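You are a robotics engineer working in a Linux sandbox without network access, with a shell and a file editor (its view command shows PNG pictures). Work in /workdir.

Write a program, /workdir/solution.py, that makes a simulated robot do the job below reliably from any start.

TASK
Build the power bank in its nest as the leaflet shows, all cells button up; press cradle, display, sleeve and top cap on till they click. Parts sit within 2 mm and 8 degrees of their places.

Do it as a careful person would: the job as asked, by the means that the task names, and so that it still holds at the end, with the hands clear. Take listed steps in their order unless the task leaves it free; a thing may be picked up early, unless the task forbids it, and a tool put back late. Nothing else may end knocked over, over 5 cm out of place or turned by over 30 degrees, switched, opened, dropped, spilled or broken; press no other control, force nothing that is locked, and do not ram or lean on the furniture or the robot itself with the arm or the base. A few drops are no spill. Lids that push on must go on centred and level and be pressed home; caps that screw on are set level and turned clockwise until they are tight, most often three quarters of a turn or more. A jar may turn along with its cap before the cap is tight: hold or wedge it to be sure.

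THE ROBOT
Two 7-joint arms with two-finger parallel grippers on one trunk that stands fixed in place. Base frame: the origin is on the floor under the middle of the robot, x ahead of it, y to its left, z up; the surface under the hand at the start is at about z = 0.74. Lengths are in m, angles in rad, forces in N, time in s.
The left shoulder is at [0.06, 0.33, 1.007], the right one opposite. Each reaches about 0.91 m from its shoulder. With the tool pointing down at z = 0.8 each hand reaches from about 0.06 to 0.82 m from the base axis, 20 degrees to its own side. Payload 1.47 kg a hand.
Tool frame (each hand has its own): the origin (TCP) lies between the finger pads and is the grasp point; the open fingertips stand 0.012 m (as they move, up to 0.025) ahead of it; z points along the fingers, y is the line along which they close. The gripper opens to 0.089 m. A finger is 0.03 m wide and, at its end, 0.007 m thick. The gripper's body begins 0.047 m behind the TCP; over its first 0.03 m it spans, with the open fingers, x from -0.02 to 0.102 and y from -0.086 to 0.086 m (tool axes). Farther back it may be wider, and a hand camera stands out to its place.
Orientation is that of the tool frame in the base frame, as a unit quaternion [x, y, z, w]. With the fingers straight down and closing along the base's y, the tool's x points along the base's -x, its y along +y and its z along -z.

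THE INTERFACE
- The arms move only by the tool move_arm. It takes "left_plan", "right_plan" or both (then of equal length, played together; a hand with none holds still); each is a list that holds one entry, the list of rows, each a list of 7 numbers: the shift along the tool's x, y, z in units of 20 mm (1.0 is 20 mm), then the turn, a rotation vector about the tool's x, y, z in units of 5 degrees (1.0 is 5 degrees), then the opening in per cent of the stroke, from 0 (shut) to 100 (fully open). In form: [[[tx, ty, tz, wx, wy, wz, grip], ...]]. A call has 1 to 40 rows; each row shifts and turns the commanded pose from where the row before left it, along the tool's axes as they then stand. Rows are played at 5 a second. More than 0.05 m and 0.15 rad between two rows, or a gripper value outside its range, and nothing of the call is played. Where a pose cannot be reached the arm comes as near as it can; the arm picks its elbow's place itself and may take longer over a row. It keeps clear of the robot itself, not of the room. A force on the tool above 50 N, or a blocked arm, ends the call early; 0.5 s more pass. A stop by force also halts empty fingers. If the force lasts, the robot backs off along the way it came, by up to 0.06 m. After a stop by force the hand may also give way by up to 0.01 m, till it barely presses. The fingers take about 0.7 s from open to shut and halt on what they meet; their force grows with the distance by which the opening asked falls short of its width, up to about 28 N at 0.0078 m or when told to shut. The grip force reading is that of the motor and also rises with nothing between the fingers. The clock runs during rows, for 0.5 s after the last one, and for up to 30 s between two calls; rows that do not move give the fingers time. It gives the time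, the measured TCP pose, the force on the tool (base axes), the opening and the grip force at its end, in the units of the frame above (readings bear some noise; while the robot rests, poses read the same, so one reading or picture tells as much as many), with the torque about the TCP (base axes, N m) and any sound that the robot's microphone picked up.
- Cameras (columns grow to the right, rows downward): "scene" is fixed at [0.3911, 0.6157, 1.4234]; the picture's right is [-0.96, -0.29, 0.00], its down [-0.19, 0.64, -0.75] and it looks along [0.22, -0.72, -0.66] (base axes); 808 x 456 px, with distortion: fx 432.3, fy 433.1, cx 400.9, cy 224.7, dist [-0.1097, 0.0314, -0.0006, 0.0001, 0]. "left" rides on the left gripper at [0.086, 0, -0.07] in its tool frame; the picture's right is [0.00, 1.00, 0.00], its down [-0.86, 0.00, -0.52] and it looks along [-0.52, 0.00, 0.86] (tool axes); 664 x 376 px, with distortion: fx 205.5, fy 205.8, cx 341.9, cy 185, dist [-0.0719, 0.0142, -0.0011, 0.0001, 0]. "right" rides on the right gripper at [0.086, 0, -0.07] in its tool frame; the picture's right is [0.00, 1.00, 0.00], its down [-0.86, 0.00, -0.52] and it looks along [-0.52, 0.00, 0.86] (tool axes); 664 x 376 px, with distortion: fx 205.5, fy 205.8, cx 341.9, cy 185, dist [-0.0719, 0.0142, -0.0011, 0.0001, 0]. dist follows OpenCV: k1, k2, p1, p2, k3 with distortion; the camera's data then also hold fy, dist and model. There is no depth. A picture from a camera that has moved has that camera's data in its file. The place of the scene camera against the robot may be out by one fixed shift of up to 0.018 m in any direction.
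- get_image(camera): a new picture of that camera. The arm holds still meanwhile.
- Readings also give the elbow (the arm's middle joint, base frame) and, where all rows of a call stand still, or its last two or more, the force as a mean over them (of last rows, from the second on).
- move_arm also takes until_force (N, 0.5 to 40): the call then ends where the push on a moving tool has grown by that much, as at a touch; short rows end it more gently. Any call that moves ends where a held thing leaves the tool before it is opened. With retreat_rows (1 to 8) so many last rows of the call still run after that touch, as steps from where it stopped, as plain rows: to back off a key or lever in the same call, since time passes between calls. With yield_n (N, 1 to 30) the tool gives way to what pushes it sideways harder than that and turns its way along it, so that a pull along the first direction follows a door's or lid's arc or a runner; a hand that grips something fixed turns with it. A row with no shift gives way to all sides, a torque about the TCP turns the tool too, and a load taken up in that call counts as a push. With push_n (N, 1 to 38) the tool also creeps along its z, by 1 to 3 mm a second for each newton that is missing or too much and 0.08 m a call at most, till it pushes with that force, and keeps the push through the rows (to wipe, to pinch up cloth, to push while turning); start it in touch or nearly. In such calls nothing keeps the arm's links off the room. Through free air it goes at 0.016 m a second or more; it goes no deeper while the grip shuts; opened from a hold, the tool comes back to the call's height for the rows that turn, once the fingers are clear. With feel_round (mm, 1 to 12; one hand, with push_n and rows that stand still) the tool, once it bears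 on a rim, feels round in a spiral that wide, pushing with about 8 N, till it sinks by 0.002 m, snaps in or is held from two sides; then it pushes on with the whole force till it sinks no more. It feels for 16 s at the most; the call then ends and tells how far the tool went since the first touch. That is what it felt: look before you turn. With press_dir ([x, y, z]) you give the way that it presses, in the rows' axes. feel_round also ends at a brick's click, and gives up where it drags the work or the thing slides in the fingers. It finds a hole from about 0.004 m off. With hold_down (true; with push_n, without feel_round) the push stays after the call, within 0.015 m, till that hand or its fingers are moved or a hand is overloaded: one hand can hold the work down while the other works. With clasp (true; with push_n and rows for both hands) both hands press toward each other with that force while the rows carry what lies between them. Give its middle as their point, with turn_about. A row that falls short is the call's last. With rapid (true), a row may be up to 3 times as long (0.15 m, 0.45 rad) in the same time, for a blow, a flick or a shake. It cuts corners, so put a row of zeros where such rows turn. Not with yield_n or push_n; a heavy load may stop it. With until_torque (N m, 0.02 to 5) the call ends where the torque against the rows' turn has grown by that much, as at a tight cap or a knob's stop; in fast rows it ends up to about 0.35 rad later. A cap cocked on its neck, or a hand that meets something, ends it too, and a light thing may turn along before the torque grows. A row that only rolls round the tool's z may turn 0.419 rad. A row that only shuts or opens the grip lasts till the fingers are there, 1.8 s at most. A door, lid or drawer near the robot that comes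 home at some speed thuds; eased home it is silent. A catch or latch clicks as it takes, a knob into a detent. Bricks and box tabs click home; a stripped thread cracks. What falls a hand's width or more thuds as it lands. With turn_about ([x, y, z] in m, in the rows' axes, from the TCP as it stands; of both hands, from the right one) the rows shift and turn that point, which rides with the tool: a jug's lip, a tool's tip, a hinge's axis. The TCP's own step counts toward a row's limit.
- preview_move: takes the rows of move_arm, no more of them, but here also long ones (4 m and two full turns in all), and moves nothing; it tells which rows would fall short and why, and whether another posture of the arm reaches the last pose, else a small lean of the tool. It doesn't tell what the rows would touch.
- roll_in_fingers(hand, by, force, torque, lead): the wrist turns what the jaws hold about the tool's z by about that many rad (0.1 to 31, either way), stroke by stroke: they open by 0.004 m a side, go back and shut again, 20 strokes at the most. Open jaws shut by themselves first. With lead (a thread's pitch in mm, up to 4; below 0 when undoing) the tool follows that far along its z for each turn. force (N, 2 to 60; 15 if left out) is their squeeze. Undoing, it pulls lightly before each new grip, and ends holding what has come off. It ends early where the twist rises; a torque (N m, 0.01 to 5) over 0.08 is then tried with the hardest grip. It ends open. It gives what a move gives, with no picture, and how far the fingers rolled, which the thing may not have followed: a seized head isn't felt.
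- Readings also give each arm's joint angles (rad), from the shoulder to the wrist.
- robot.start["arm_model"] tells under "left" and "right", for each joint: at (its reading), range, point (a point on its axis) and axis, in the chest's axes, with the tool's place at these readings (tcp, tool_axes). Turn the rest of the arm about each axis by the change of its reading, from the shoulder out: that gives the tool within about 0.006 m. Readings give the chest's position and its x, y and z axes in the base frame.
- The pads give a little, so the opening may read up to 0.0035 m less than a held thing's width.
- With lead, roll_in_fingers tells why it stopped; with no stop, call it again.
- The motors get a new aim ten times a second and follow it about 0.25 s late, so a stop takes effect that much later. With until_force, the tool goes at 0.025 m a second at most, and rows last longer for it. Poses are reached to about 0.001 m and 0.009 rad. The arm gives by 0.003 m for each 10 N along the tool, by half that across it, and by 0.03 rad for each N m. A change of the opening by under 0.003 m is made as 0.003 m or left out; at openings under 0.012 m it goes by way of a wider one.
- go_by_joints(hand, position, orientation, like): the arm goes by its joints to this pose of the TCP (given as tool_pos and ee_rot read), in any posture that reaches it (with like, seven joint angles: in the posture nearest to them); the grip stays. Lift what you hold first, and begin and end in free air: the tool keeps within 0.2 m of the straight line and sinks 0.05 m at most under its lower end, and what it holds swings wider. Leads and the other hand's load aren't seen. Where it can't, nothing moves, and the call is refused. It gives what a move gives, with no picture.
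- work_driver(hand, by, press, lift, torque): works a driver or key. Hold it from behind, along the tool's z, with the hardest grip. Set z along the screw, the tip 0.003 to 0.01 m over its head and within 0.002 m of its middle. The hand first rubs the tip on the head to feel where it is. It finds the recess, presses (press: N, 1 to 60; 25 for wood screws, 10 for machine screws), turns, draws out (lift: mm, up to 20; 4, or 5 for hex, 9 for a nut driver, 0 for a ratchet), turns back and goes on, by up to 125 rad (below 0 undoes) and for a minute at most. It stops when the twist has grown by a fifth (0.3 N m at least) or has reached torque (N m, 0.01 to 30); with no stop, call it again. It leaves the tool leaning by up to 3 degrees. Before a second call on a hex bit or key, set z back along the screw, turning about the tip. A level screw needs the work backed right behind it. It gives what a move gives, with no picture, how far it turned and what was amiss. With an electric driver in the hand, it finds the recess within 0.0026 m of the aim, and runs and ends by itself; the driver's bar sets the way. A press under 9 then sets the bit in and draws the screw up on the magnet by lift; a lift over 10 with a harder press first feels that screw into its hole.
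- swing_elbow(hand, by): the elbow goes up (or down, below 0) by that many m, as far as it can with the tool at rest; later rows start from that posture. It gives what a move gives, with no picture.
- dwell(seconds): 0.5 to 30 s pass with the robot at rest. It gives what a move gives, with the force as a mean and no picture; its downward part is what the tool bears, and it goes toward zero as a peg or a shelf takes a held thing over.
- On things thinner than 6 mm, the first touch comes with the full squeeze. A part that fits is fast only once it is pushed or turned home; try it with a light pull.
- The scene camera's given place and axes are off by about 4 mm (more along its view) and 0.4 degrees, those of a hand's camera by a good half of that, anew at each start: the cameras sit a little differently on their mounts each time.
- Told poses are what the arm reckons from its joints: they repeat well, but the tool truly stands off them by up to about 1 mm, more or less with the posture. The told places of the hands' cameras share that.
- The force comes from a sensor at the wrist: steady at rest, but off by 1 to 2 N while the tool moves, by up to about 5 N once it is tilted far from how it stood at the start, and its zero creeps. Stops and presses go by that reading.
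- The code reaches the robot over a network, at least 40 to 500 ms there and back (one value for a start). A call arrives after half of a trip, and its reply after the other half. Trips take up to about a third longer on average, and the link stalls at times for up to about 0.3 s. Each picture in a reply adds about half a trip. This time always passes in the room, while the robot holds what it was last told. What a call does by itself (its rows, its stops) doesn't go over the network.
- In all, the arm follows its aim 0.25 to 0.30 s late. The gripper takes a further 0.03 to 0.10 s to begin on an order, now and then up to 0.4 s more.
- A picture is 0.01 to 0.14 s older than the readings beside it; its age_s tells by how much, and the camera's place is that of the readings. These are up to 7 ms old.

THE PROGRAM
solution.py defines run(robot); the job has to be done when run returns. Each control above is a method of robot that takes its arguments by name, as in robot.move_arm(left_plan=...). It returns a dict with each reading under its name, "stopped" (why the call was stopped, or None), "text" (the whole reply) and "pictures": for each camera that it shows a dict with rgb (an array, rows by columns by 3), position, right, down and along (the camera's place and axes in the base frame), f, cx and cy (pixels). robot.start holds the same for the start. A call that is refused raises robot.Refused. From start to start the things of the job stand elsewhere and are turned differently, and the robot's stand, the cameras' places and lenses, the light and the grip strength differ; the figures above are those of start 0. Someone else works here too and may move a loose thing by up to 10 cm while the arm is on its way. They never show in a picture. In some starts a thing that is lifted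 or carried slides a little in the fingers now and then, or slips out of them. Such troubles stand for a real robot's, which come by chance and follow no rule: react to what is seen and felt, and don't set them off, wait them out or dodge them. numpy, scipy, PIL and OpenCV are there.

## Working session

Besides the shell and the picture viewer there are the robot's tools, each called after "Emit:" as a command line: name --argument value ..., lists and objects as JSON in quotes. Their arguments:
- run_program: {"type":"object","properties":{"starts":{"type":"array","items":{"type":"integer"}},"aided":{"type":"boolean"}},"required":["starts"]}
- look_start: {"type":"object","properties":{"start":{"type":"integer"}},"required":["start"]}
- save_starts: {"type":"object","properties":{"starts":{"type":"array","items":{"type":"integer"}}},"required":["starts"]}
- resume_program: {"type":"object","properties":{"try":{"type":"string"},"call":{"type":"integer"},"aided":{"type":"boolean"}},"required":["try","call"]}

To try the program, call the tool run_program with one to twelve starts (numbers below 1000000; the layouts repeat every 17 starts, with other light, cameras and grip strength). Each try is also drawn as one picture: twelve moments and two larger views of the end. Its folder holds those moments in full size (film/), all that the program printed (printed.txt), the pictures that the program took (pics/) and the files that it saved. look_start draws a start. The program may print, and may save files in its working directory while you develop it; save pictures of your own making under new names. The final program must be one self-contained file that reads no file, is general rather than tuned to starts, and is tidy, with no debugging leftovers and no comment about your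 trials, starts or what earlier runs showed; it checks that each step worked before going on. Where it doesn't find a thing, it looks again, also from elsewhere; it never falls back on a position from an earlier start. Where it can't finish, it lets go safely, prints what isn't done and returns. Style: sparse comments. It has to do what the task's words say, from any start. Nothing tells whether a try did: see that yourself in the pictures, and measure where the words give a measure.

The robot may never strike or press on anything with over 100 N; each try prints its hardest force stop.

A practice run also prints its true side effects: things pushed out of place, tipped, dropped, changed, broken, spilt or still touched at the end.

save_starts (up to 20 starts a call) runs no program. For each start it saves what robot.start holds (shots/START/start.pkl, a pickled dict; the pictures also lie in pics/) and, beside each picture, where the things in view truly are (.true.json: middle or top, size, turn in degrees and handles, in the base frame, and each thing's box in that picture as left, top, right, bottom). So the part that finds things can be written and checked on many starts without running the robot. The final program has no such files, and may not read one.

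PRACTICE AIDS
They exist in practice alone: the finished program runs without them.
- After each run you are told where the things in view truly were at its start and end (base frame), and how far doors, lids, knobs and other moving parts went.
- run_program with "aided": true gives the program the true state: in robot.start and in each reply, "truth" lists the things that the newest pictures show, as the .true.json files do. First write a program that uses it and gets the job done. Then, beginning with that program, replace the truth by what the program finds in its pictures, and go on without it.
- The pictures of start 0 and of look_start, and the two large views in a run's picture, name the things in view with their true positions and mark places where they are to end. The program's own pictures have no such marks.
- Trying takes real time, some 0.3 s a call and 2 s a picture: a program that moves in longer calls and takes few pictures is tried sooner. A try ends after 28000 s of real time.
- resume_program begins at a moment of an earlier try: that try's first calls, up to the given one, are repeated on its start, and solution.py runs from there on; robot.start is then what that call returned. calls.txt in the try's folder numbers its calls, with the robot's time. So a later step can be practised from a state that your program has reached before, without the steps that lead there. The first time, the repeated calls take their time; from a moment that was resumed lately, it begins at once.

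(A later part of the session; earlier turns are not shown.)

View /tmp/m0.png

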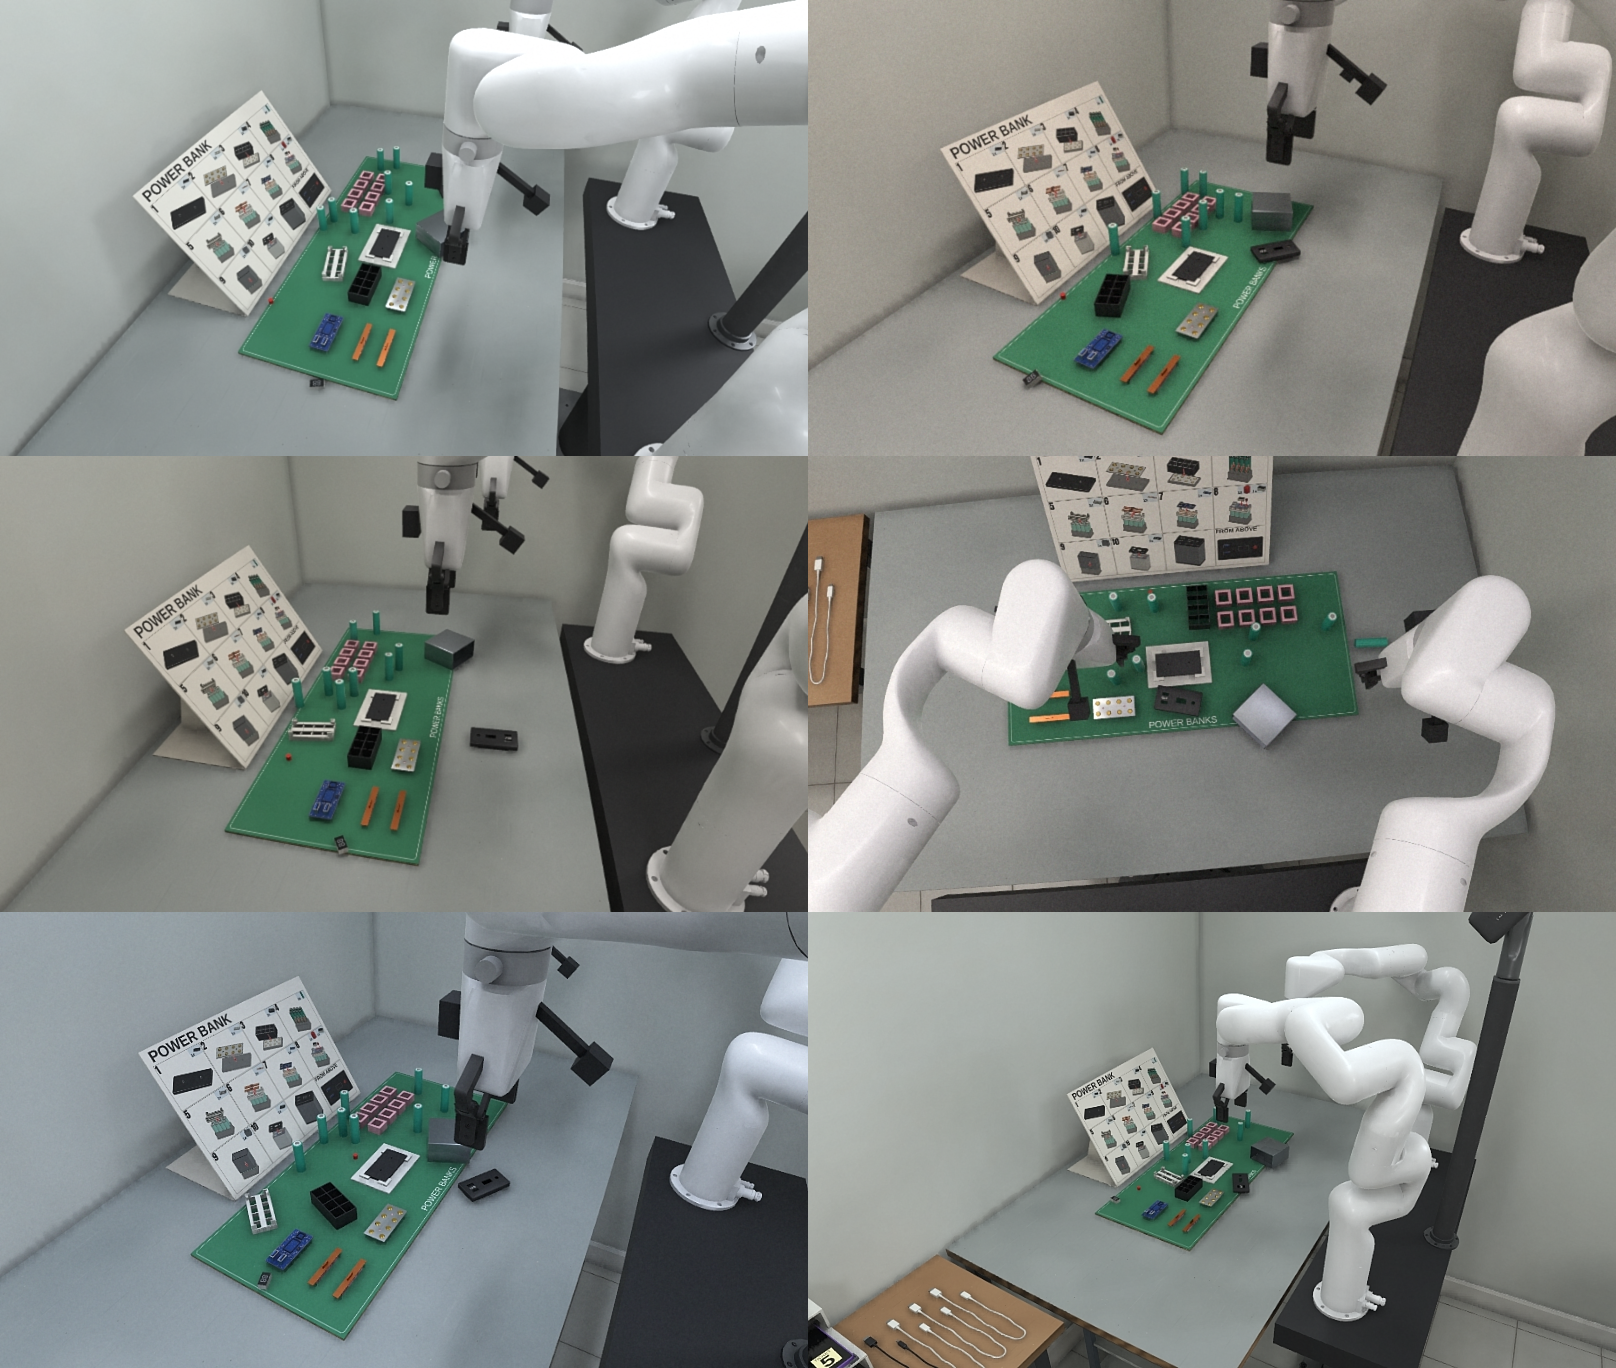

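View /tmp/m1.png

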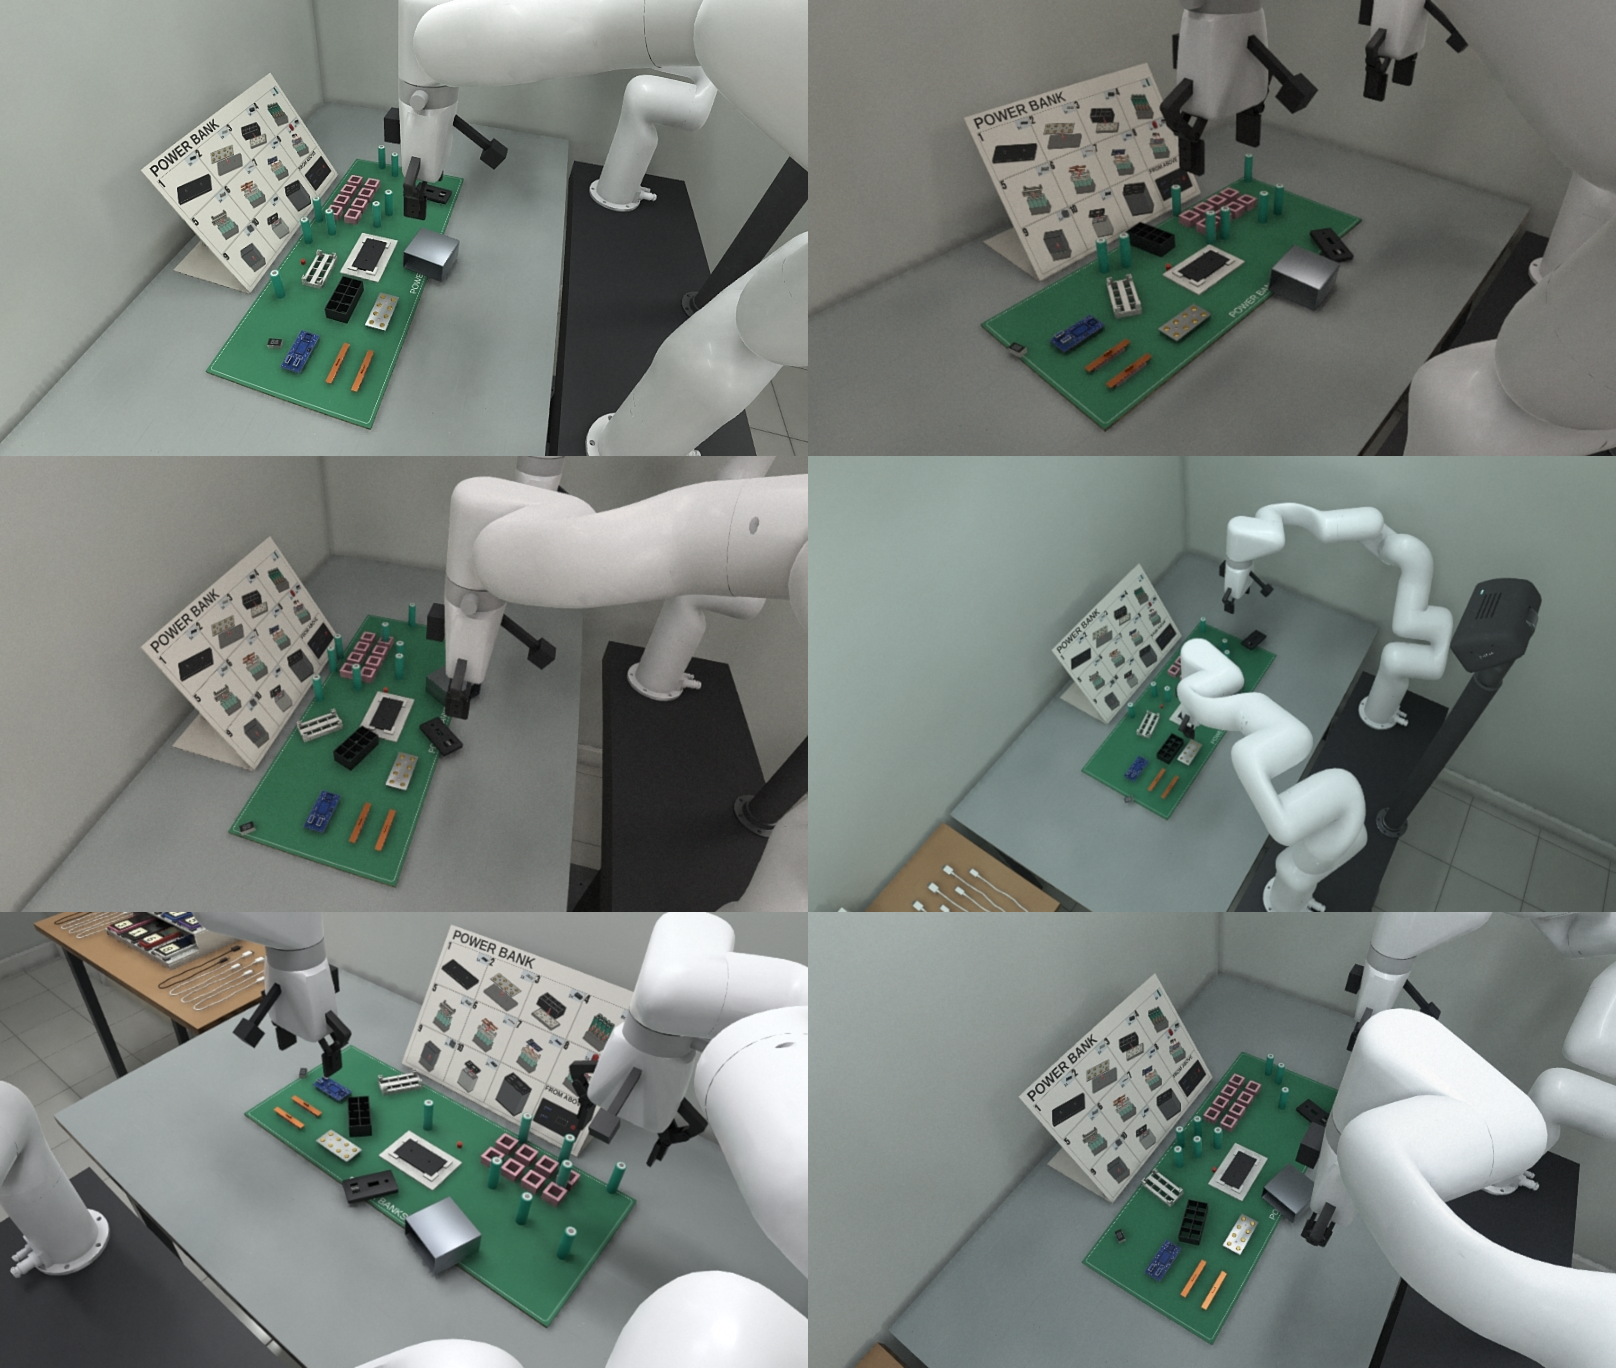

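View /tmp/m2.png

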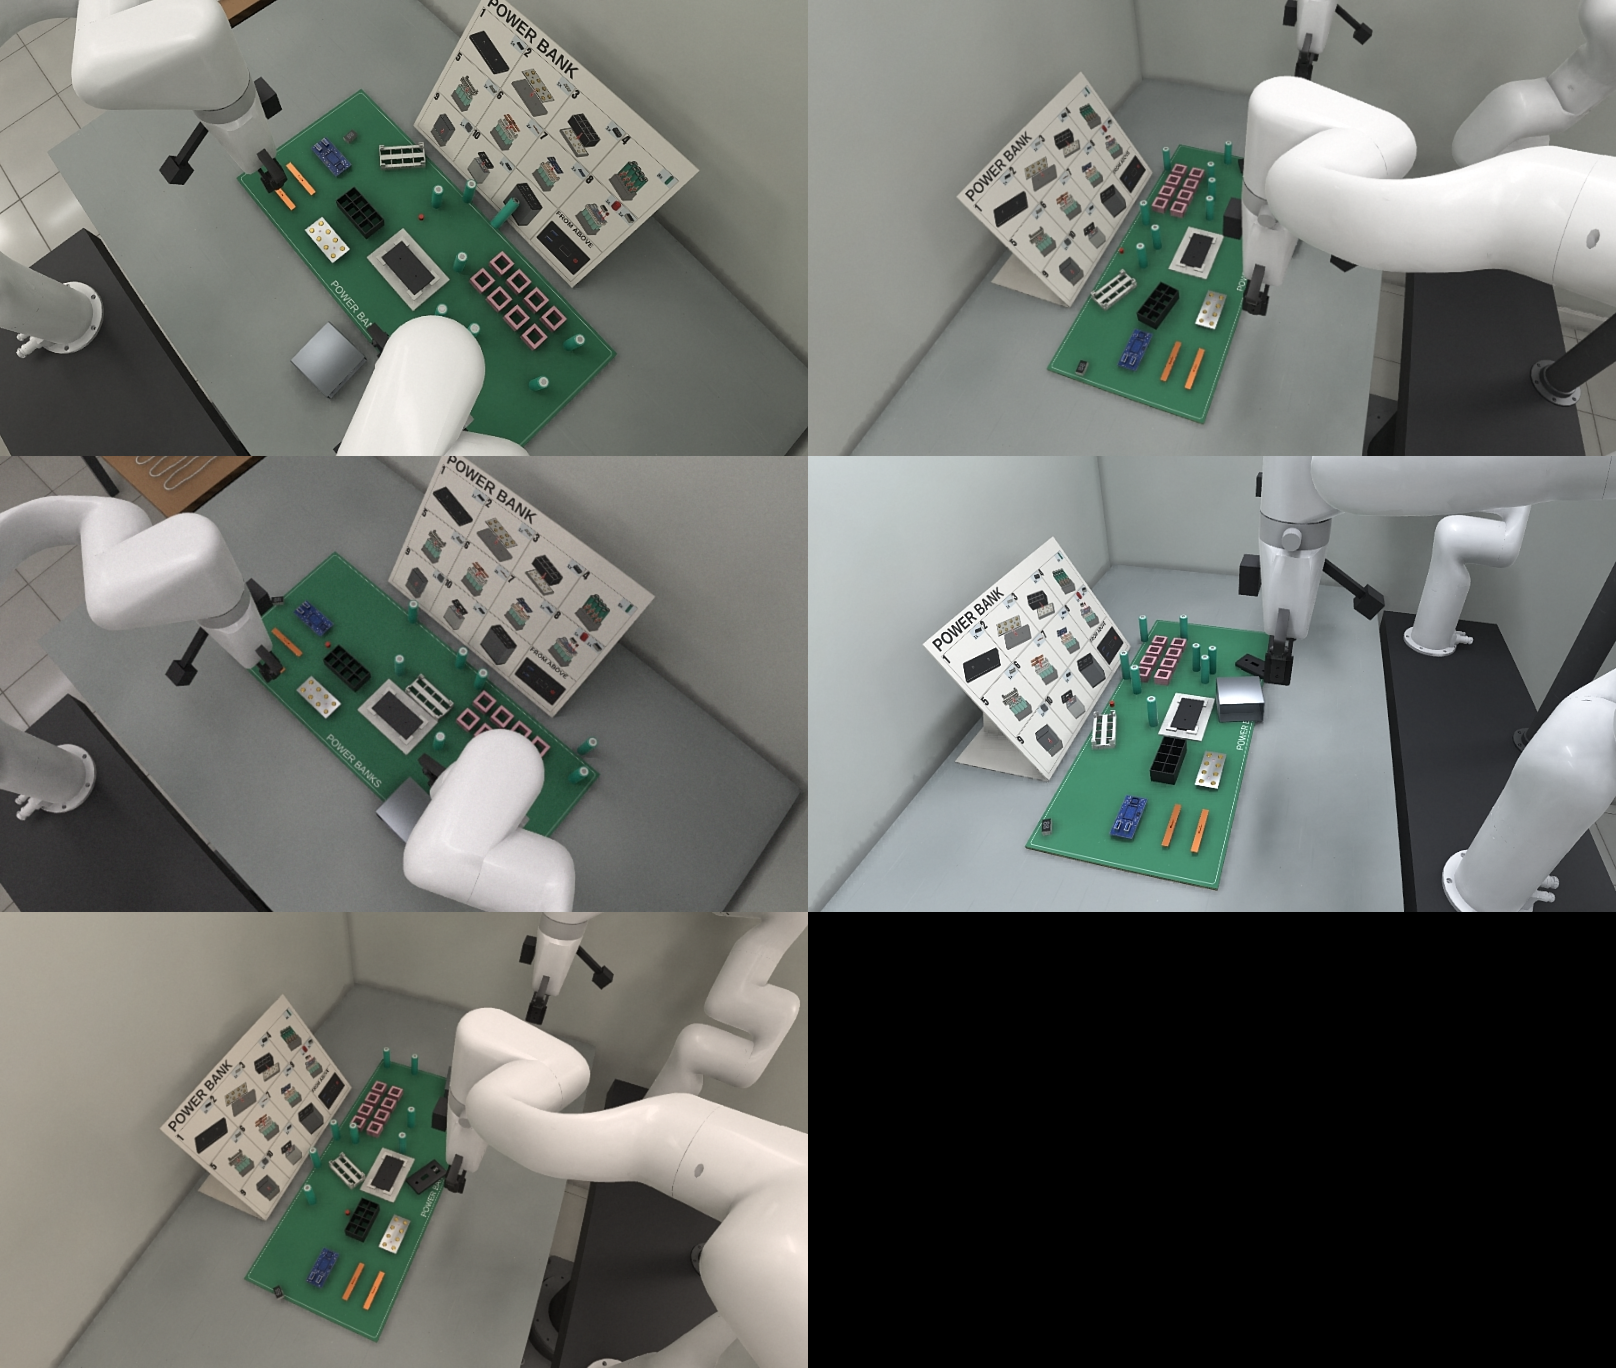

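```bash
cd /workdir && mkdir -p dev && cat > dev/geo.py <<'EOF'
import numpy as np, cv2, json, pickle
def load(path):
    j=json.load(open(path.replace('.png','.json')))
    j={k:(np.array(v,float) if isinstance(v,list) else v) for k,v in j.items()}
    j['rgb']=cv2.imread(path)[:,:,::-1].copy()
    return j
def K(p): return np.array([[p['f'],0,p['cx']],[0,p.get('fy',p['f']),p['cy']],[0,0,1]])
def Rm(p): return np.array([p['right'],p['down'],p['along']]).T
def ray(p,uv):
    n=cv2.undistortPointsIter(np.array(uv,float).reshape(-1,1,2),K(p),p['dist'],None,None,(3,50,1e-9)).reshape(-1,2)
    return np.c_[n,np.ones(len(n))]@Rm(p).T
def onz(p,uv,z):
    d=ray(p,uv); return p['position']+d*((z-p['position'][2])/d[:,2:3])
def tri(obs):
    A=np.zeros((3,3));b=np.zeros(3)
    for p,uv in obs:
        d=ray(p,uv)[0];d/=np.linalg.norm(d);M=np.eye(3)-np.outer(d,d);A+=M;b+=M@p['position']
    return np.linalg.solve(A,b)
EOF
cd dev; python3 -c "
from geo import *
a=load('../shots/2/pics/000_scene.png'); b=load('../shots/12/pics/000_scene.png')
print(onz(b,[[414,127],[576,287]],0.745))
print(tri([(a,[250,90]),(b,[698,171])]))
print(tri([(a,[245,311]),(b,[414,127])]))
"
python3 - <<'EOF'
import pickle,numpy as np
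np.set_printoptions(precision=4,suppress=True,linewidth=200)
for s in range(17):
    d=pickle.load(open(f'/workdir/shots/{s}/start.pkl','rb'))
    P=d['pictures']
    print(s,d['chest position'],d['chest axes'][0],P['scene']['position'],P['scene']['f'],[(P[c]['f'],P[c]['cx'],P[c]['cy'],P[c]['rgb'].shape[:2], P[c]['dist'][:2]) for c in ('left','right')], P['left']['position']-d['left_tool_pos'],P['left']['along'])
EOF
```

```text
[[ 0.76084122  0.22716997  0.745     ]
 [ 0.76945846 -0.19807669  0.745     ]]
[ 0.90581737 -0.19511711  1.00558362]
[0.75648333 0.22408736 0.75034474]
0 [-0.0, -0.0001, 1.0069] [1.0, 0.0004, 0.0] [0.3911 0.6157 1.4234] 432.3 [(205.5, 341.9, 185.0, (376, 664), array([-0.0719,  0.0142])), (205.5, 341.9, 185.0, (376, 664), array([-0.0719,  0.0142]))] [-0.0847 -0.0005  0.0694] [ 0.5162  0.0013 -0.8565]
1 [-0.0001, -0.0003, 1.0069] [1.0, 0.0004, 0.0] [0.1974 0.7207 1.3217] 531.5 [(205.5, 341.9, 185.0, (376, 664), array([-0.0719,  0.0142])), (205.5, 341.9, 185.0, (376, 664), array([-0.0719,  0.0142]))] [-0.085   0.0003  0.0695] [ 0.5185  0.0015 -0.855 ]
2 [0.0002, 0.0001, 1.0069] [1.0, 0.0004, 0.0] [0.3826 0.7362 1.3165] 458.6 [(205.5, 341.9, 185.0, (376, 664), array([-0.0719,  0.0142])), (205.5, 341.9, 185.0, (376, 664), array([-0.0719,  0.0142]))] [-0.086  -0.0007  0.0697] [ 0.5161  0.0003 -0.8566]
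3 [0.0002, 0.0001, 1.0069] [1.0, 0.0, 0.0] [ 0.2945 -0.0667  1.8071] 551.1 [(205.5, 341.9, 185.0, (376, 664), array([-0.0719,  0.0142])), (205.5, 341.9, 185.0, (376, 664), array([-0.0719,  0.0142]))] [-0.0854 -0.0012  0.0693] [ 0.5164 -0.0002 -0.8563]
4 [0.0001, -0.0, 1.007] [1.0, 0.0004, 0.0] [0.2404 0.5231 1.3642] 489.6 [(205.5, 341.9, 185.0, (376, 664), array([-0.0719,  0.0142])), (205.5, 341.9, 185.0, (376, 664), array([-0.0719,  0.0142]))] [-0.0856 -0.0014  0.0694] [ 0.5161  0.001  -0.8565]
5 [0.0001, 0.0001, 1.0072] [1.0, 0.0004, 0.0] [-0.1146  1.2522  1.6723] 561.6 [(205.5, 341.9, 185.0, (376, 664), array([-0.0719,  0.0142])), (205.5, 341.9, 185.0, (376, 664), array([-0.0719,  0.0142]))] [-0.085   0.0011  0.0694] [ 0.5166  0.0009 -0.8562]
6 [0.0002, -0.0, 1.007] [1.0, 0.0004, 0.0] [0.316  0.6563 1.4198] 439.3 [(205.5, 341.9, 185.0, (376, 664), array([-0.0719,  0.0142])), (205.5, 341.9, 185.0, (376, 664), array([-0.0719,  0.0142]))] [-0.0845  0.0007  0.0694] [ 0.519   0.0009 -0.8547]
7 [0.0, -0.0, 1.0068] [1.0, 0.0004, 0.0] [0.0336 0.6611 1.3301] 561.6 [(205.5, 341.9, 185.0, (376, 664), array([-0.0719,  0.0142])), (205.5, 341.9, 185.0, (376, 664), array([-0.0719,  0.0142]))] [-0.0859 -0.0013  0.0694] [ 0.5166  0.0033 -0.8563]
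8 [0.0002, -0.0002, 1.007] [1.0, 0.0004, 0.0] [0.3769 0.6047 1.4698] 468.9 [(205.5, 341.9, 185.0, (376, 664), array([-0.0719,  0.0142])), (205.5, 341.9, 185.0, (376, 664), array([-0.0719,  0.0142]))] [-0.0865 -0.0008  0.0694] [ 0.5167  0.0018 -0.8561]
9 [-0.0, 0.0001, 1.007] [1.0, 0.0, 0.0] [0.0464 0.7826 2.209 ] 561.6 [(205.5, 341.9, 185.0, (376, 664), array([-0.0719,  0.0142])), (205.5, 341.9, 185.0, (376, 664), array([-0.0719,  0.0142]))] [-0.0854  0.0015  0.0695] [ 0.5175 -0.0001 -0.8557]
10 [-0.0, -0.0, 1.0067] [1.0, 0.0004, 0.0] [ 0.0423 -0.4083  1.4943] 561.6 [(205.5, 341.9, 185.0, (376, 664), array([-0.0719,  0.0142])), (205.5, 341.9, 185.0, (376, 664), array([-0.0719,  0.0142]))] [-0.0847  0.0005  0.0696] [ 0.5173  0.     -0.8559]
11 [-0.0, -0.0003, 1.007] [1.0, 0.0004, 0.0] [0.3677 0.4161 1.5776] 432.7 [(205.5, 341.9, 185.0, (376, 664), array([-0.0719,  0.0142])), (205.5, 341.9, 185.0, (376, 664), array([-0.0719,  0.0142]))] [-0.086  -0.0007  0.0694] [ 0.5171 -0.0019 -0.8559]
12 [-0.0001, -0.0001, 1.007] [1.0, 0.0004, 0.0] [ 0.381  -0.1831  1.6754] 552.2 [(205.5, 341.9, 185.0, (376, 664), array([-0.0719,  0.0142])), (205.5, 341.9, 185.0, (376, 664), array([-0.0719,  0.0142]))] [-0.0857 -0.0007  0.0696] [ 0.5171 -0.0002 -0.8559]
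13 [-0.0, -0.0, 1.007] [1.0, 0.0, 0.0] [0.4129 0.4916 1.5227] 457.5 [(205.5, 341.9, 185.0, (376, 664), array([-0.0719,  0.0142])), (205.5, 341.9, 185.0, (376, 664), array([-0.0719,  0.0142]))] [-0.0852  0.001   0.0693] [ 0.5158  0.0005 -0.8567]
14 [-0.0001, -0.0002, 1.0069] [1.0, 0.0004, 0.0] [ 0.3601 -0.2556  1.7395] 561.6 [(205.5, 341.9, 185.0, (376, 664), array([-0.0719,  0.0142])), (205.5, 341.9, 185.0, (376, 664), array([-0.0719,  0.0142]))] [-0.085  -0.0001  0.0696] [ 0.5194 -0.0019 -0.8545]
15 [0.0, -0.0002, 1.0071] [1.0, 0.0004, 0.0] [0.3674 0.7535 1.4015] 490.0 [(205.5, 341.9, 185.0, (376, 664), array([-0.0719,  0.0142])), (205.5, 341.9, 185.0, (376, 664), array([-0.0719,  0.0142]))] [-0.086  -0.0008  0.0694] [ 0.5155 -0.0001 -0.857 ]
16 [-0.0001, -0.0001, 1.007] [1.0, 0.0004, 0.0] [0.3907 0.5289 1.613 ] 431.2 [(205.5, 341.9, 185.0, (376, 664), array([-0.0719,  0.0142])), (205.5, 341.9, 185.0, (376, 664), array([-0.0719,  0.0142]))] [-0.0859  0.0012  0.0695] [ 0.5174 -0.0014 -0.8557]
```

```bash
cd /workdir && cat > dev/base0.py <<'EOF'
import numpy as np, cv2, time, os, sys, json, pickle
from scipy.spatial.transform import Rotation as Rot
np.set_printoptions(precision=4, suppress=True, linewidth=200)
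DOWN = np.diag([-1., 1., -1.])
def rz(a): return Rot.from_euler('z', a, degrees=True).as_matrix()
def ry(a): return Rot.from_euler('y', a, degrees=True).as_matrix()
def rx(a): return Rot.from_euler('x', a, degrees=True).as_matrix()
def down(yaw=0, pitch=0): return rz(yaw) @ ry(-pitch) @ DOWN
CAM = np.array([0.086, 0, -0.07])
class Bot:
    def __init__(s, robot):
        s.r = robot; s.last = robot.start
        s.grip = {h: min(100, s.last[h + '_opening'] / 0.0888 * 100) for h in ('left', 'right')}
    def pose(s, h):
        return np.array(s.last[h + '_tool_pos']), Rot.from_quat(s.last[h + '_ee_rot']).as_matrix()
    def rows(s, p0, R0, p1, R1, g, step=0.04, turn=0.12):
        rv = Rot.from_matrix(R0.T @ R1).as_rotvec()
        n = max(1, int(np.ceil(max(np.linalg.norm(p1 - p0) / step, np.linalg.norm(rv) / turn))))
        out = []
        for i in range(n):
            R = R0 @ Rot.from_rotvec(rv * i / n).as_matrix()
            out.append([*(R.T @ (p1 - p0) / n / 0.02), *(rv / n / np.radians(5)), g])
        return [[float(v) for v in r] for r in out]
    def move(s, h, p=None, R=None, g=None, step=0.04, turn=0.12, **kw):
        if g is not None: s.grip[h] = g
        p0, R0 = s.pose(h)
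        p = p0 if p is None else np.array(p, float); R = R0 if R is None else R
        rows = s.rows(p0, R0, p, R, s.grip[h], step, turn)
        for i in range(0, len(rows), 40):
            s.last = s.r.move_arm(**{h + '_plan': [rows[i:i + 40]]}, **kw)
            if s.last['stopped']: print('stopped', s.last['stopped']); break
        q, Q = s.pose(h)
        return np.linalg.norm(q - p), np.degrees(Rot.from_matrix(Q.T @ R).magnitude())
EOF
cat dev/base0.py > solution.py; cat >> solution.py <<'EOF'
def run(robot):
    b = Bot(robot)
    print(os.getcwd(), os.path.exists('/workdir/dev/geo.py'), os.cpu_count(), sys.version)
    print([k for k in dir(robot) if not k.startswith('_')])
    for t in robot.start.get('truth', []): print(t)
    o = np.array([0.763, 0.225, 0.745]); up = np.array([0.14, 0, 0.26]); n = np.array([-0.88, 0, 0.474])
    print(b.move('right', [0.35, -0.35, 1.0], down()))
    print(b.last['text']); print(b.last.keys(), b.last['pictures'].keys())
    for h, cols in (('left', (0, 1)), ('right', (3, 2))):
        for c in cols:
            for f in (0.74, 0.46, 0.2):
                R = down(0, 45 if f > 0.3 else 32)
                cam = o + up * f + [0, -0.06 - c * 0.1, 0] + n * (0.13 if f > 0.3 else 0.14) + [0, 0, 0 if f > 0.3 else 0.012]
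                print(b.move(h, cam - R @ CAM, R), b.last['t'])
                r = robot.get_image(camera=h)
            b.move(h, b.pose(h)[0] + [0, 0, 0.1])
        b.move(h, [0.35, 0.35 if h == 'left' else -0.35, 1.0], down())
    print(r['text'], r.keys())
    for h, tgt in (('right', (0.57, 0.02)), ('right', (0.36, 0.1)), ('right', (0.48, -0.2)), ('right', (0.68, -0.14)), ('left', (0.495, 0.145)), ('left', (0.57, 0.145)), ('left', (0.682, 0.112)), ('left', (0.7, 0.188)), ('left', (0.6, 0.27)), ('left', (0.51, 0.27)), ('left', (0.555, 0.347))):
        if h == 'left' and b.pose('right')[0][0] > 0.4: b.move('right', [0.35, -0.35, 1.0], down())
        R = down(0, -15)
        cam = np.array([tgt[0] - 0.01, tgt[1], 0.93])
        print(b.move(h, cam - R @ CAM, R), b.last['t'])
        r = robot.get_image(camera=h)
        for t in r.get('truth', []):
            if t['name'] != 'lithium cell': print(t)
EOF
```

```text
(no output)
```

Emit:
run_program --starts '[2]' --aided true

```text
start 2: the program ran to its end; ended at 82 s after 54 calls; force stops 0; side effects: none; picture: runs/003_start2/film.png
truly, at the start (base frame, m): contact plate middle [0.495, 0.145, 0.755], turned -90.0 degrees; lithium cell middle [0.692, -0.018, 0.778], turned 59.0 degrees; lithium cell middle [0.638, -0.025, 0.778], turned -165.0 degrees; lithium cell middle [0.739, 0.033, 0.778], turned 79.0 degrees; lithium cell middle [0.655, -0.304, 0.778], turned 73.0 degrees; lithium cell middle [0.652, 0.022, 0.778], turned -6.0 degrees; lithium cell middle [0.578, -0.098, 0.778], turned -131.0 degrees; lithium cell middle [0.564, -0.142, 0.778], turned -80.0 degrees; lithium cell middle [0.698, -0.239, 0.778], turned -132.0 degrees; cell spacer middle [0.682, 0.112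, 0.756], turned -171.0 degrees; contact bar middle [0.485, 0.27, 0.758], turned -90.0 degrees; contact bar middle [0.53, 0.27, 0.758], turned -90.0 degrees; charging board middle [0.6, 0.27, 0.76], turned -90.0 degrees; power button cap middle [0.7, 0.188, 0.751], turned -147.0 degrees; cell cradle middle [0.57, 0.145, 0.76], turned -90.0 degrees; charge display middle [0.555, 0.347, 0.751], turned -56.0 degrees
truly, at the end (base frame, m): contact plate middle [0.495, 0.145, 0.755], turned -90.0 degrees; lithium cell middle [0.692, -0.018, 0.778], turned 59.0 degrees; lithium cell middle [0.638, -0.025, 0.778], turned -165.0 degrees; lithium cell middle [0.739, 0.033, 0.778], turned 79.0 degrees; lithium cell middle [0.655, -0.304, 0.778], turned 73.0 degrees; lithium cell middle [0.652, 0.022, 0.778], turned -6.0 degrees; lithium cell middle [0.578, -0.098, 0.778], turned -131.0 degrees; lithium cell middle [0.564, -0.142, 0.778], turned -80.0 degrees; lithium cell middle [0.698, -0.239, 0.778], turned -132.0 degrees; cell spacer middle [0.682, 0.112, 0.756], turned -171.0 degrees; contact bar middle [0.485, 0.27, 0.758], turned -90.0 degrees; contact bar middle [0.53, 0.27, 0.758], turned -90.0 degrees; charging board middle [0.6, 0.27, 0.76], turned -90.0 degrees; power button cap middle [0.7, 0.188, 0.751], turned -147.0 degrees; cell cradle middle [0.57, 0.145, 0.76], turned -90.0 degrees; charge display middle [0.555, 0.347, 0.751], turned -56.0 degrees
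014, 0.01], 'yaw': -56.0, 'tilt': 0, 'foot_top_z': [0.746, 0.756]}
(np.float64(0.0008344199577779989), np.float64(0.24338046311752465)) 79.6
{'name': 'contact plate', 'centre': [0.495, 0.145, 0.755], 'size': [0.079, 0.038, 0.003], 'yaw': -90.0, 'tilt': 0, 'foot_top_z': [0.754, 0.757]}
{'name': 'cell spacer', 'centre': [0.682, 0.112, 0.756], 'size': [0.083, 0.042, 0.02], 'yaw': -171.0, 'tilt': 0, 'foot_top_z': [0.746, 0.766]}
{'name': 'contact bar', 'centre': [0.485, 0.27, 0.758], 'size': [0.078, 0.01, 0.008], 'yaw': -90.0, 'tilt': 0, 'foot_top_z': [0.754, 0.762]}
{'name': 'contact bar', 'centre': [0.53, 0.27, 0.758], 'size': [0.078, 0.01, 0.008], 'yaw': -90.0, 'tilt': 0, 'foot_top_z': [0.754, 0.762]}
{'name': 'charging board', 'centre': [0.6, 0.27, 0.76], 'size': [0.078, 0.037, 0.011], 'yaw': -90.0, 'tilt': 0, 'foot_top_z': [0.754, 0.765]}
{'name': 'power button cap', 'centre': [0.7, 0.188, 0.751], 'size': [0.009, 0.009, 0.01], 'yaw': -147.0, 'tilt': 0, 'foot_top_z': [0.746, 0.756]}
{'name': 'cell cradle', 'centre': [0.57, 0.145, 0.76], 'size': [0.083, 0.042, 0.028], 'yaw': -90.0, 'tilt': 0, 'foot_top_z': [0.746, 0.774]}
{'name': 'charge display', 'centre': [0.555, 0.347, 0.751], 'size': [0.024, 0.014, 0.01], 'yaw': -56.0, 'tilt': 0, 'foot_top_z': [0.746, 0.756]}
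(np.float64(0.0022163329396666163), np.float64(0.5158442371497496)) 81.5
{'name': 'contact plate', 'centre': [0.495, 0.145, 0.755], 'size': [0.079, 0.038, 0.003], 'yaw': -90.0, 'tilt': 0, 'foot_top_z': [0.754, 0.757]}
{'name': 'cell spacer', 'centre': [0.682, 0.112, 0.756], 'size': [0.083, 0.042, 0.02], 'yaw': -171.0, 'tilt': 0, 'foot_top_z': [0.746, 0.766]}
{'name': 'contact bar', 'centre': [0.485, 0.27, 0.758], 'size': [0.078, 0.01, 0.008], 'yaw': -90.0, 'tilt': 0, 'foot_top_z': [0.754, 0.762]}
{'name': 'contact bar', 'centre': [0.53, 0.27, 0.758], 'size': [0.078, 0.01, 0.008], 'yaw': -90.0, 'tilt': 0, 'foot_top_z': [0.754, 0.762]}
{'name': 'charging board', 'centre': [0.6, 0.27, 0.76], 'size': [0.078, 0.037, 0.011], 'yaw': -90.0, 'tilt': 0, 'foot_top_z': [0.754, 0.765]}
{'name': 'power button cap', 'centre': [0.7, 0.188, 0.751], 'size': [0.009, 0.009, 0.01], 'yaw': -147.0, 'tilt': 0, 'foot_top_z': [0.746, 0.756]}
{'name': 'cell cradle', 'centre': [0.57, 0.145, 0.76], 'size': [0.083, 0.042, 0.028], 'yaw': -90.0, 'tilt': 0, 'foot_top_z': [0.746, 0.774]}
{'name': 'charge display', 'centre': [0.555, 0.347, 0.751], 'size': [0.024, 0.014, 0.01], 'yaw': -56.0, 'tilt': 0, 'foot_top_z': [0.746, 0.756]}
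```

```bash
cd /workdir/runs/003_start2 && ls . pics film | head -120 | tr '\n' ' '; grep -v "^{'name" printed.txt | cut -c1-400 | head -70; grep -o "'name': '[a-z ]*'" printed.txt | sort | uniq -c; grep -E "sleeve|top cap|nest|bottom|base" printed.txt | sort -u; head calls.txt
```

```text
.: calls.txt film film.png pics printed.txt solution.py  film: 00_0s.png 01_5s.png 02_11s.png 03_23s.png 04_30s.png 05_37s.png 06_44s.png 07_52s.png 08_58s.png 09_71s.png 10_78s.png 11_82s.png  pics: 000_left.json 000_left.png 000_right.json 000_right.png 000_scene.json 000_scene.png 003_left.json 003_left.png 006_left.json 006_left.png 008_left.json 008_left.png 012_left.json 012_left.png 014_left.json 014_left.png 017_left.json 017_left.png 022_right.json 022_right.png 025_right.json 025_right.png 027_right.json 027_right.png 031_right.json 031_right.png 033_right.json 033_right.png 035_right.json 035_right.png 041_right.json 041_right.png 043_right.json 043_right.png 046_right.json 046_right.png 048_right.json 048_right.png 052_left.json 052_left.png 055_left.json 055_left.png 057_left.json 057_left.png 059_left.json 059_left.png 062_left.json 062_left.png 064_left.json 064_left.png 066_left.json 066_left.png /workdir/runs/003_start2 True 2 3.13.15 (main, Aug  5 2026, 12:25:43) [GCC 15.3.0]
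['Refused', 'start']
stopped stopped in row 4 (right hand): the arm was blocked; the commanded pose is now the measured one
(np.float64(0.02402540322242278), np.float64(0.19847820387380002))
t: 1.7
left_tool_pos: [0.4494, 0.1107, 1.0488]
left_ee_rot: [0.0, 1.0, 0.0, 0.0]
left_contact_force: [-0.1, -0.1, 0.2]
left_ft_torque: [0.02, -0.01, 0.0]
left_opening: 0.0888
left_grip_force: 0.1
left_joint angles: [0.476, -0.11, 0.035, 1.927, 0.003, 1.325, -2.63]
left_elbow: [0.077, 0.319, 1.304]
right_tool_pos: [0.3573, -0.3313, 1.0132]
right_ee_rot: [-0.001, 1.0, -0.001, 0.001]
right_contact_force: [-0.1, 0.0, 0.3]
right_ft_torque: [-0.01, -0.01, 0.0]
right_opening: 0.0888
right_grip_force: 0.1
right_joint angles: [1.094, -0.969, -0.75, 2.419, -0.599, 1.545, -2.517]
right_elbow: [-0.009, -0.542, 1.2041]
right joints allow a turn about the tool's z of: [6.283, -1.396]
the right forearm leant on something, up to 38 N
chest position: [0.0003, 0.0003, 1.0069]
chest axes: [[1.0, 0.0, -0.0002], [0.0, 1.0, -0.0003], [0.0002, 0.0003, 1.0]]
stops so far: 1
stopped in row 4 (right hand): the arm was blocked; the commanded pose is now the measured one
dict_keys(['stopped', 'text', 't', 'left_tool_pos', 'left_ee_rot', 'left_contact_force', 'left_ft_torque', 'left_opening', 'left_grip_force', 'left_joint angles', 'left_elbow', 'right_tool_pos', 'right_ee_rot', 'right_contact_force', 'right_ft_torque', 'right_opening', 'right_grip_force', 'right_joint angles', 'right_elbow', "right joints allow a turn about the tool's z of", 'the right forearm lea
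(np.float64(0.0013455465121105336), np.float64(0.26777771456124255)) 4.8
(np.float64(0.0006174558515704085), np.float64(0.28902587434604743)) 6.7
(np.float64(0.0012651137527066275), np.float64(0.30118518247173665)) 8.7
(np.float64(0.0008652213392814275), np.float64(0.2449501106827584)) 12.7
(np.float64(0.0013801999008030926), np.float64(0.1797208851078682)) 15.4
(np.float64(0.0009227574298561123), np.float64(0.30118518247173637)) 17.6
(np.float64(0.0006837417074795684), np.float64(0.2577247728507631)) 27.5
(np.float64(0.00142176512384062), np.float64(0.3524841409920785)) 30.3
(np.float64(0.000501617522955704), np.float64(0.416030385568249)) 32.3
(np.float64(0.03535599984677636), np.float64(3.077967907840992)) 37.1
(np.float64(0.00149681414973328), np.float64(0.32269890285639674)) 39.6
(np.float64(0.0004206151358327515), np.float64(0.3710073757713201)) 41.6
stopped stopped in row 12 (right hand): the arm was blocked (upper arm on something outside); the commanded pose is now the measured one
taken dict_keys(['stopped', 'text', 'taken', 'truth', 'pictures'])
(np.float64(0.004175892770252614), np.float64(0.4530944172259622)) 51.7
(np.float64(0.004349820262111676), np.float64(0.3854385144415301)) 54.3
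(np.float64(0.0018380153530313753), np.float64(0.3854385144415301)) 58.3
(np.float64(0.04737734971402957), np.float64(0.3098587827994956)) 60.8
(np.float64(0.0004057204820276682), np.float64(0.3491862209240286)) 69.0
(np.float64(0.0022108107185802315), np.float64(0.3098587827994956)) 70.7
(np.float64(0.05488840845755106), np.float64(0.39088844431562403)) 72.8
(np.float64(0.09007268842016396), np.float64(0.48252002424061985)) 75.1
(np.float64(0.0011784659356161612), np.float64(0.24338046311752465)) 77.5
(np.float64(0.0008344199577779989), np.float64(0.24338046311752465)) 79.6
(np.float64(0.0022163329396666163), np.float64(0.5158442371497496)) 81.5
     12 'name': 'cell cradle'
     12 'name': 'cell spacer'
     12 'name': 'charge display'
     12 'name': 'charging board'
     24 'name': 'contact bar'
     12 'name': 'contact plate'
      8 'name': 'lithium cell'
     12 'name': 'power button cap'
1 1.7 s move_arm
2 4.8 s move_arm
3 5.1 s get_image
4 6.7 s move_arm
5 7.1 s get_image
6 8.7 s move_arm
7 9.1 s get_image
8 10.8 s move_arm
9 12.7 s move_arm
10 13.0 s get_image
```

```bash
cd /workdir/dev && cat > leaf.py <<'EOF'
from geo import *
import glob
def proj(p,X):
    c=(X-p['position'])@Rm(p)
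    uv,_=cv2.projectPoints(c.reshape(-1,3),np.zeros(3),np.zeros(3),K(p),p['dist'])
    return uv.reshape(X.shape[:-1]+(2,))
fs=sorted(glob.glob('../runs/003_start2/pics/*.png'))[3:15]
o=np.array([0.763,0.225,0.745]); up=np.array([0.14,0,0.26]); u=up/np.linalg.norm(up)
cols=[0,1,3,2]; T={}
for i,f in enumerate(fs):
    c=cols[i//3]; fr=(0.74,0.46,0.17)[i%3]
    p=load(f); ctr=o+up*fr+[0,-0.06-c*0.1,0]
    a,b=np.meshgrid(np.linspace(-.06,.06,720),np.linspace(-.05,.05,600))
    X=ctr+a[...,None]*np.array([0,-1,0])-b[...,None]*u
    uv=proj(p,X).astype(np.float32)
    T[(i%3,c)]=cv2.remap(p['rgb'],uv[...,0],uv[...,1],cv2.INTER_CUBIC)[:,:,::-1]
for r in range(3):
    cv2.imwrite(f'/tmp/leaf{r}.png',np.vstack([np.hstack([T[(r,0)],T[(r,1)]]),np.hstack([T[(r,2)],T[(r,3)]])]))
EOF
python3 leaf.py
```

```text
(no output)
```

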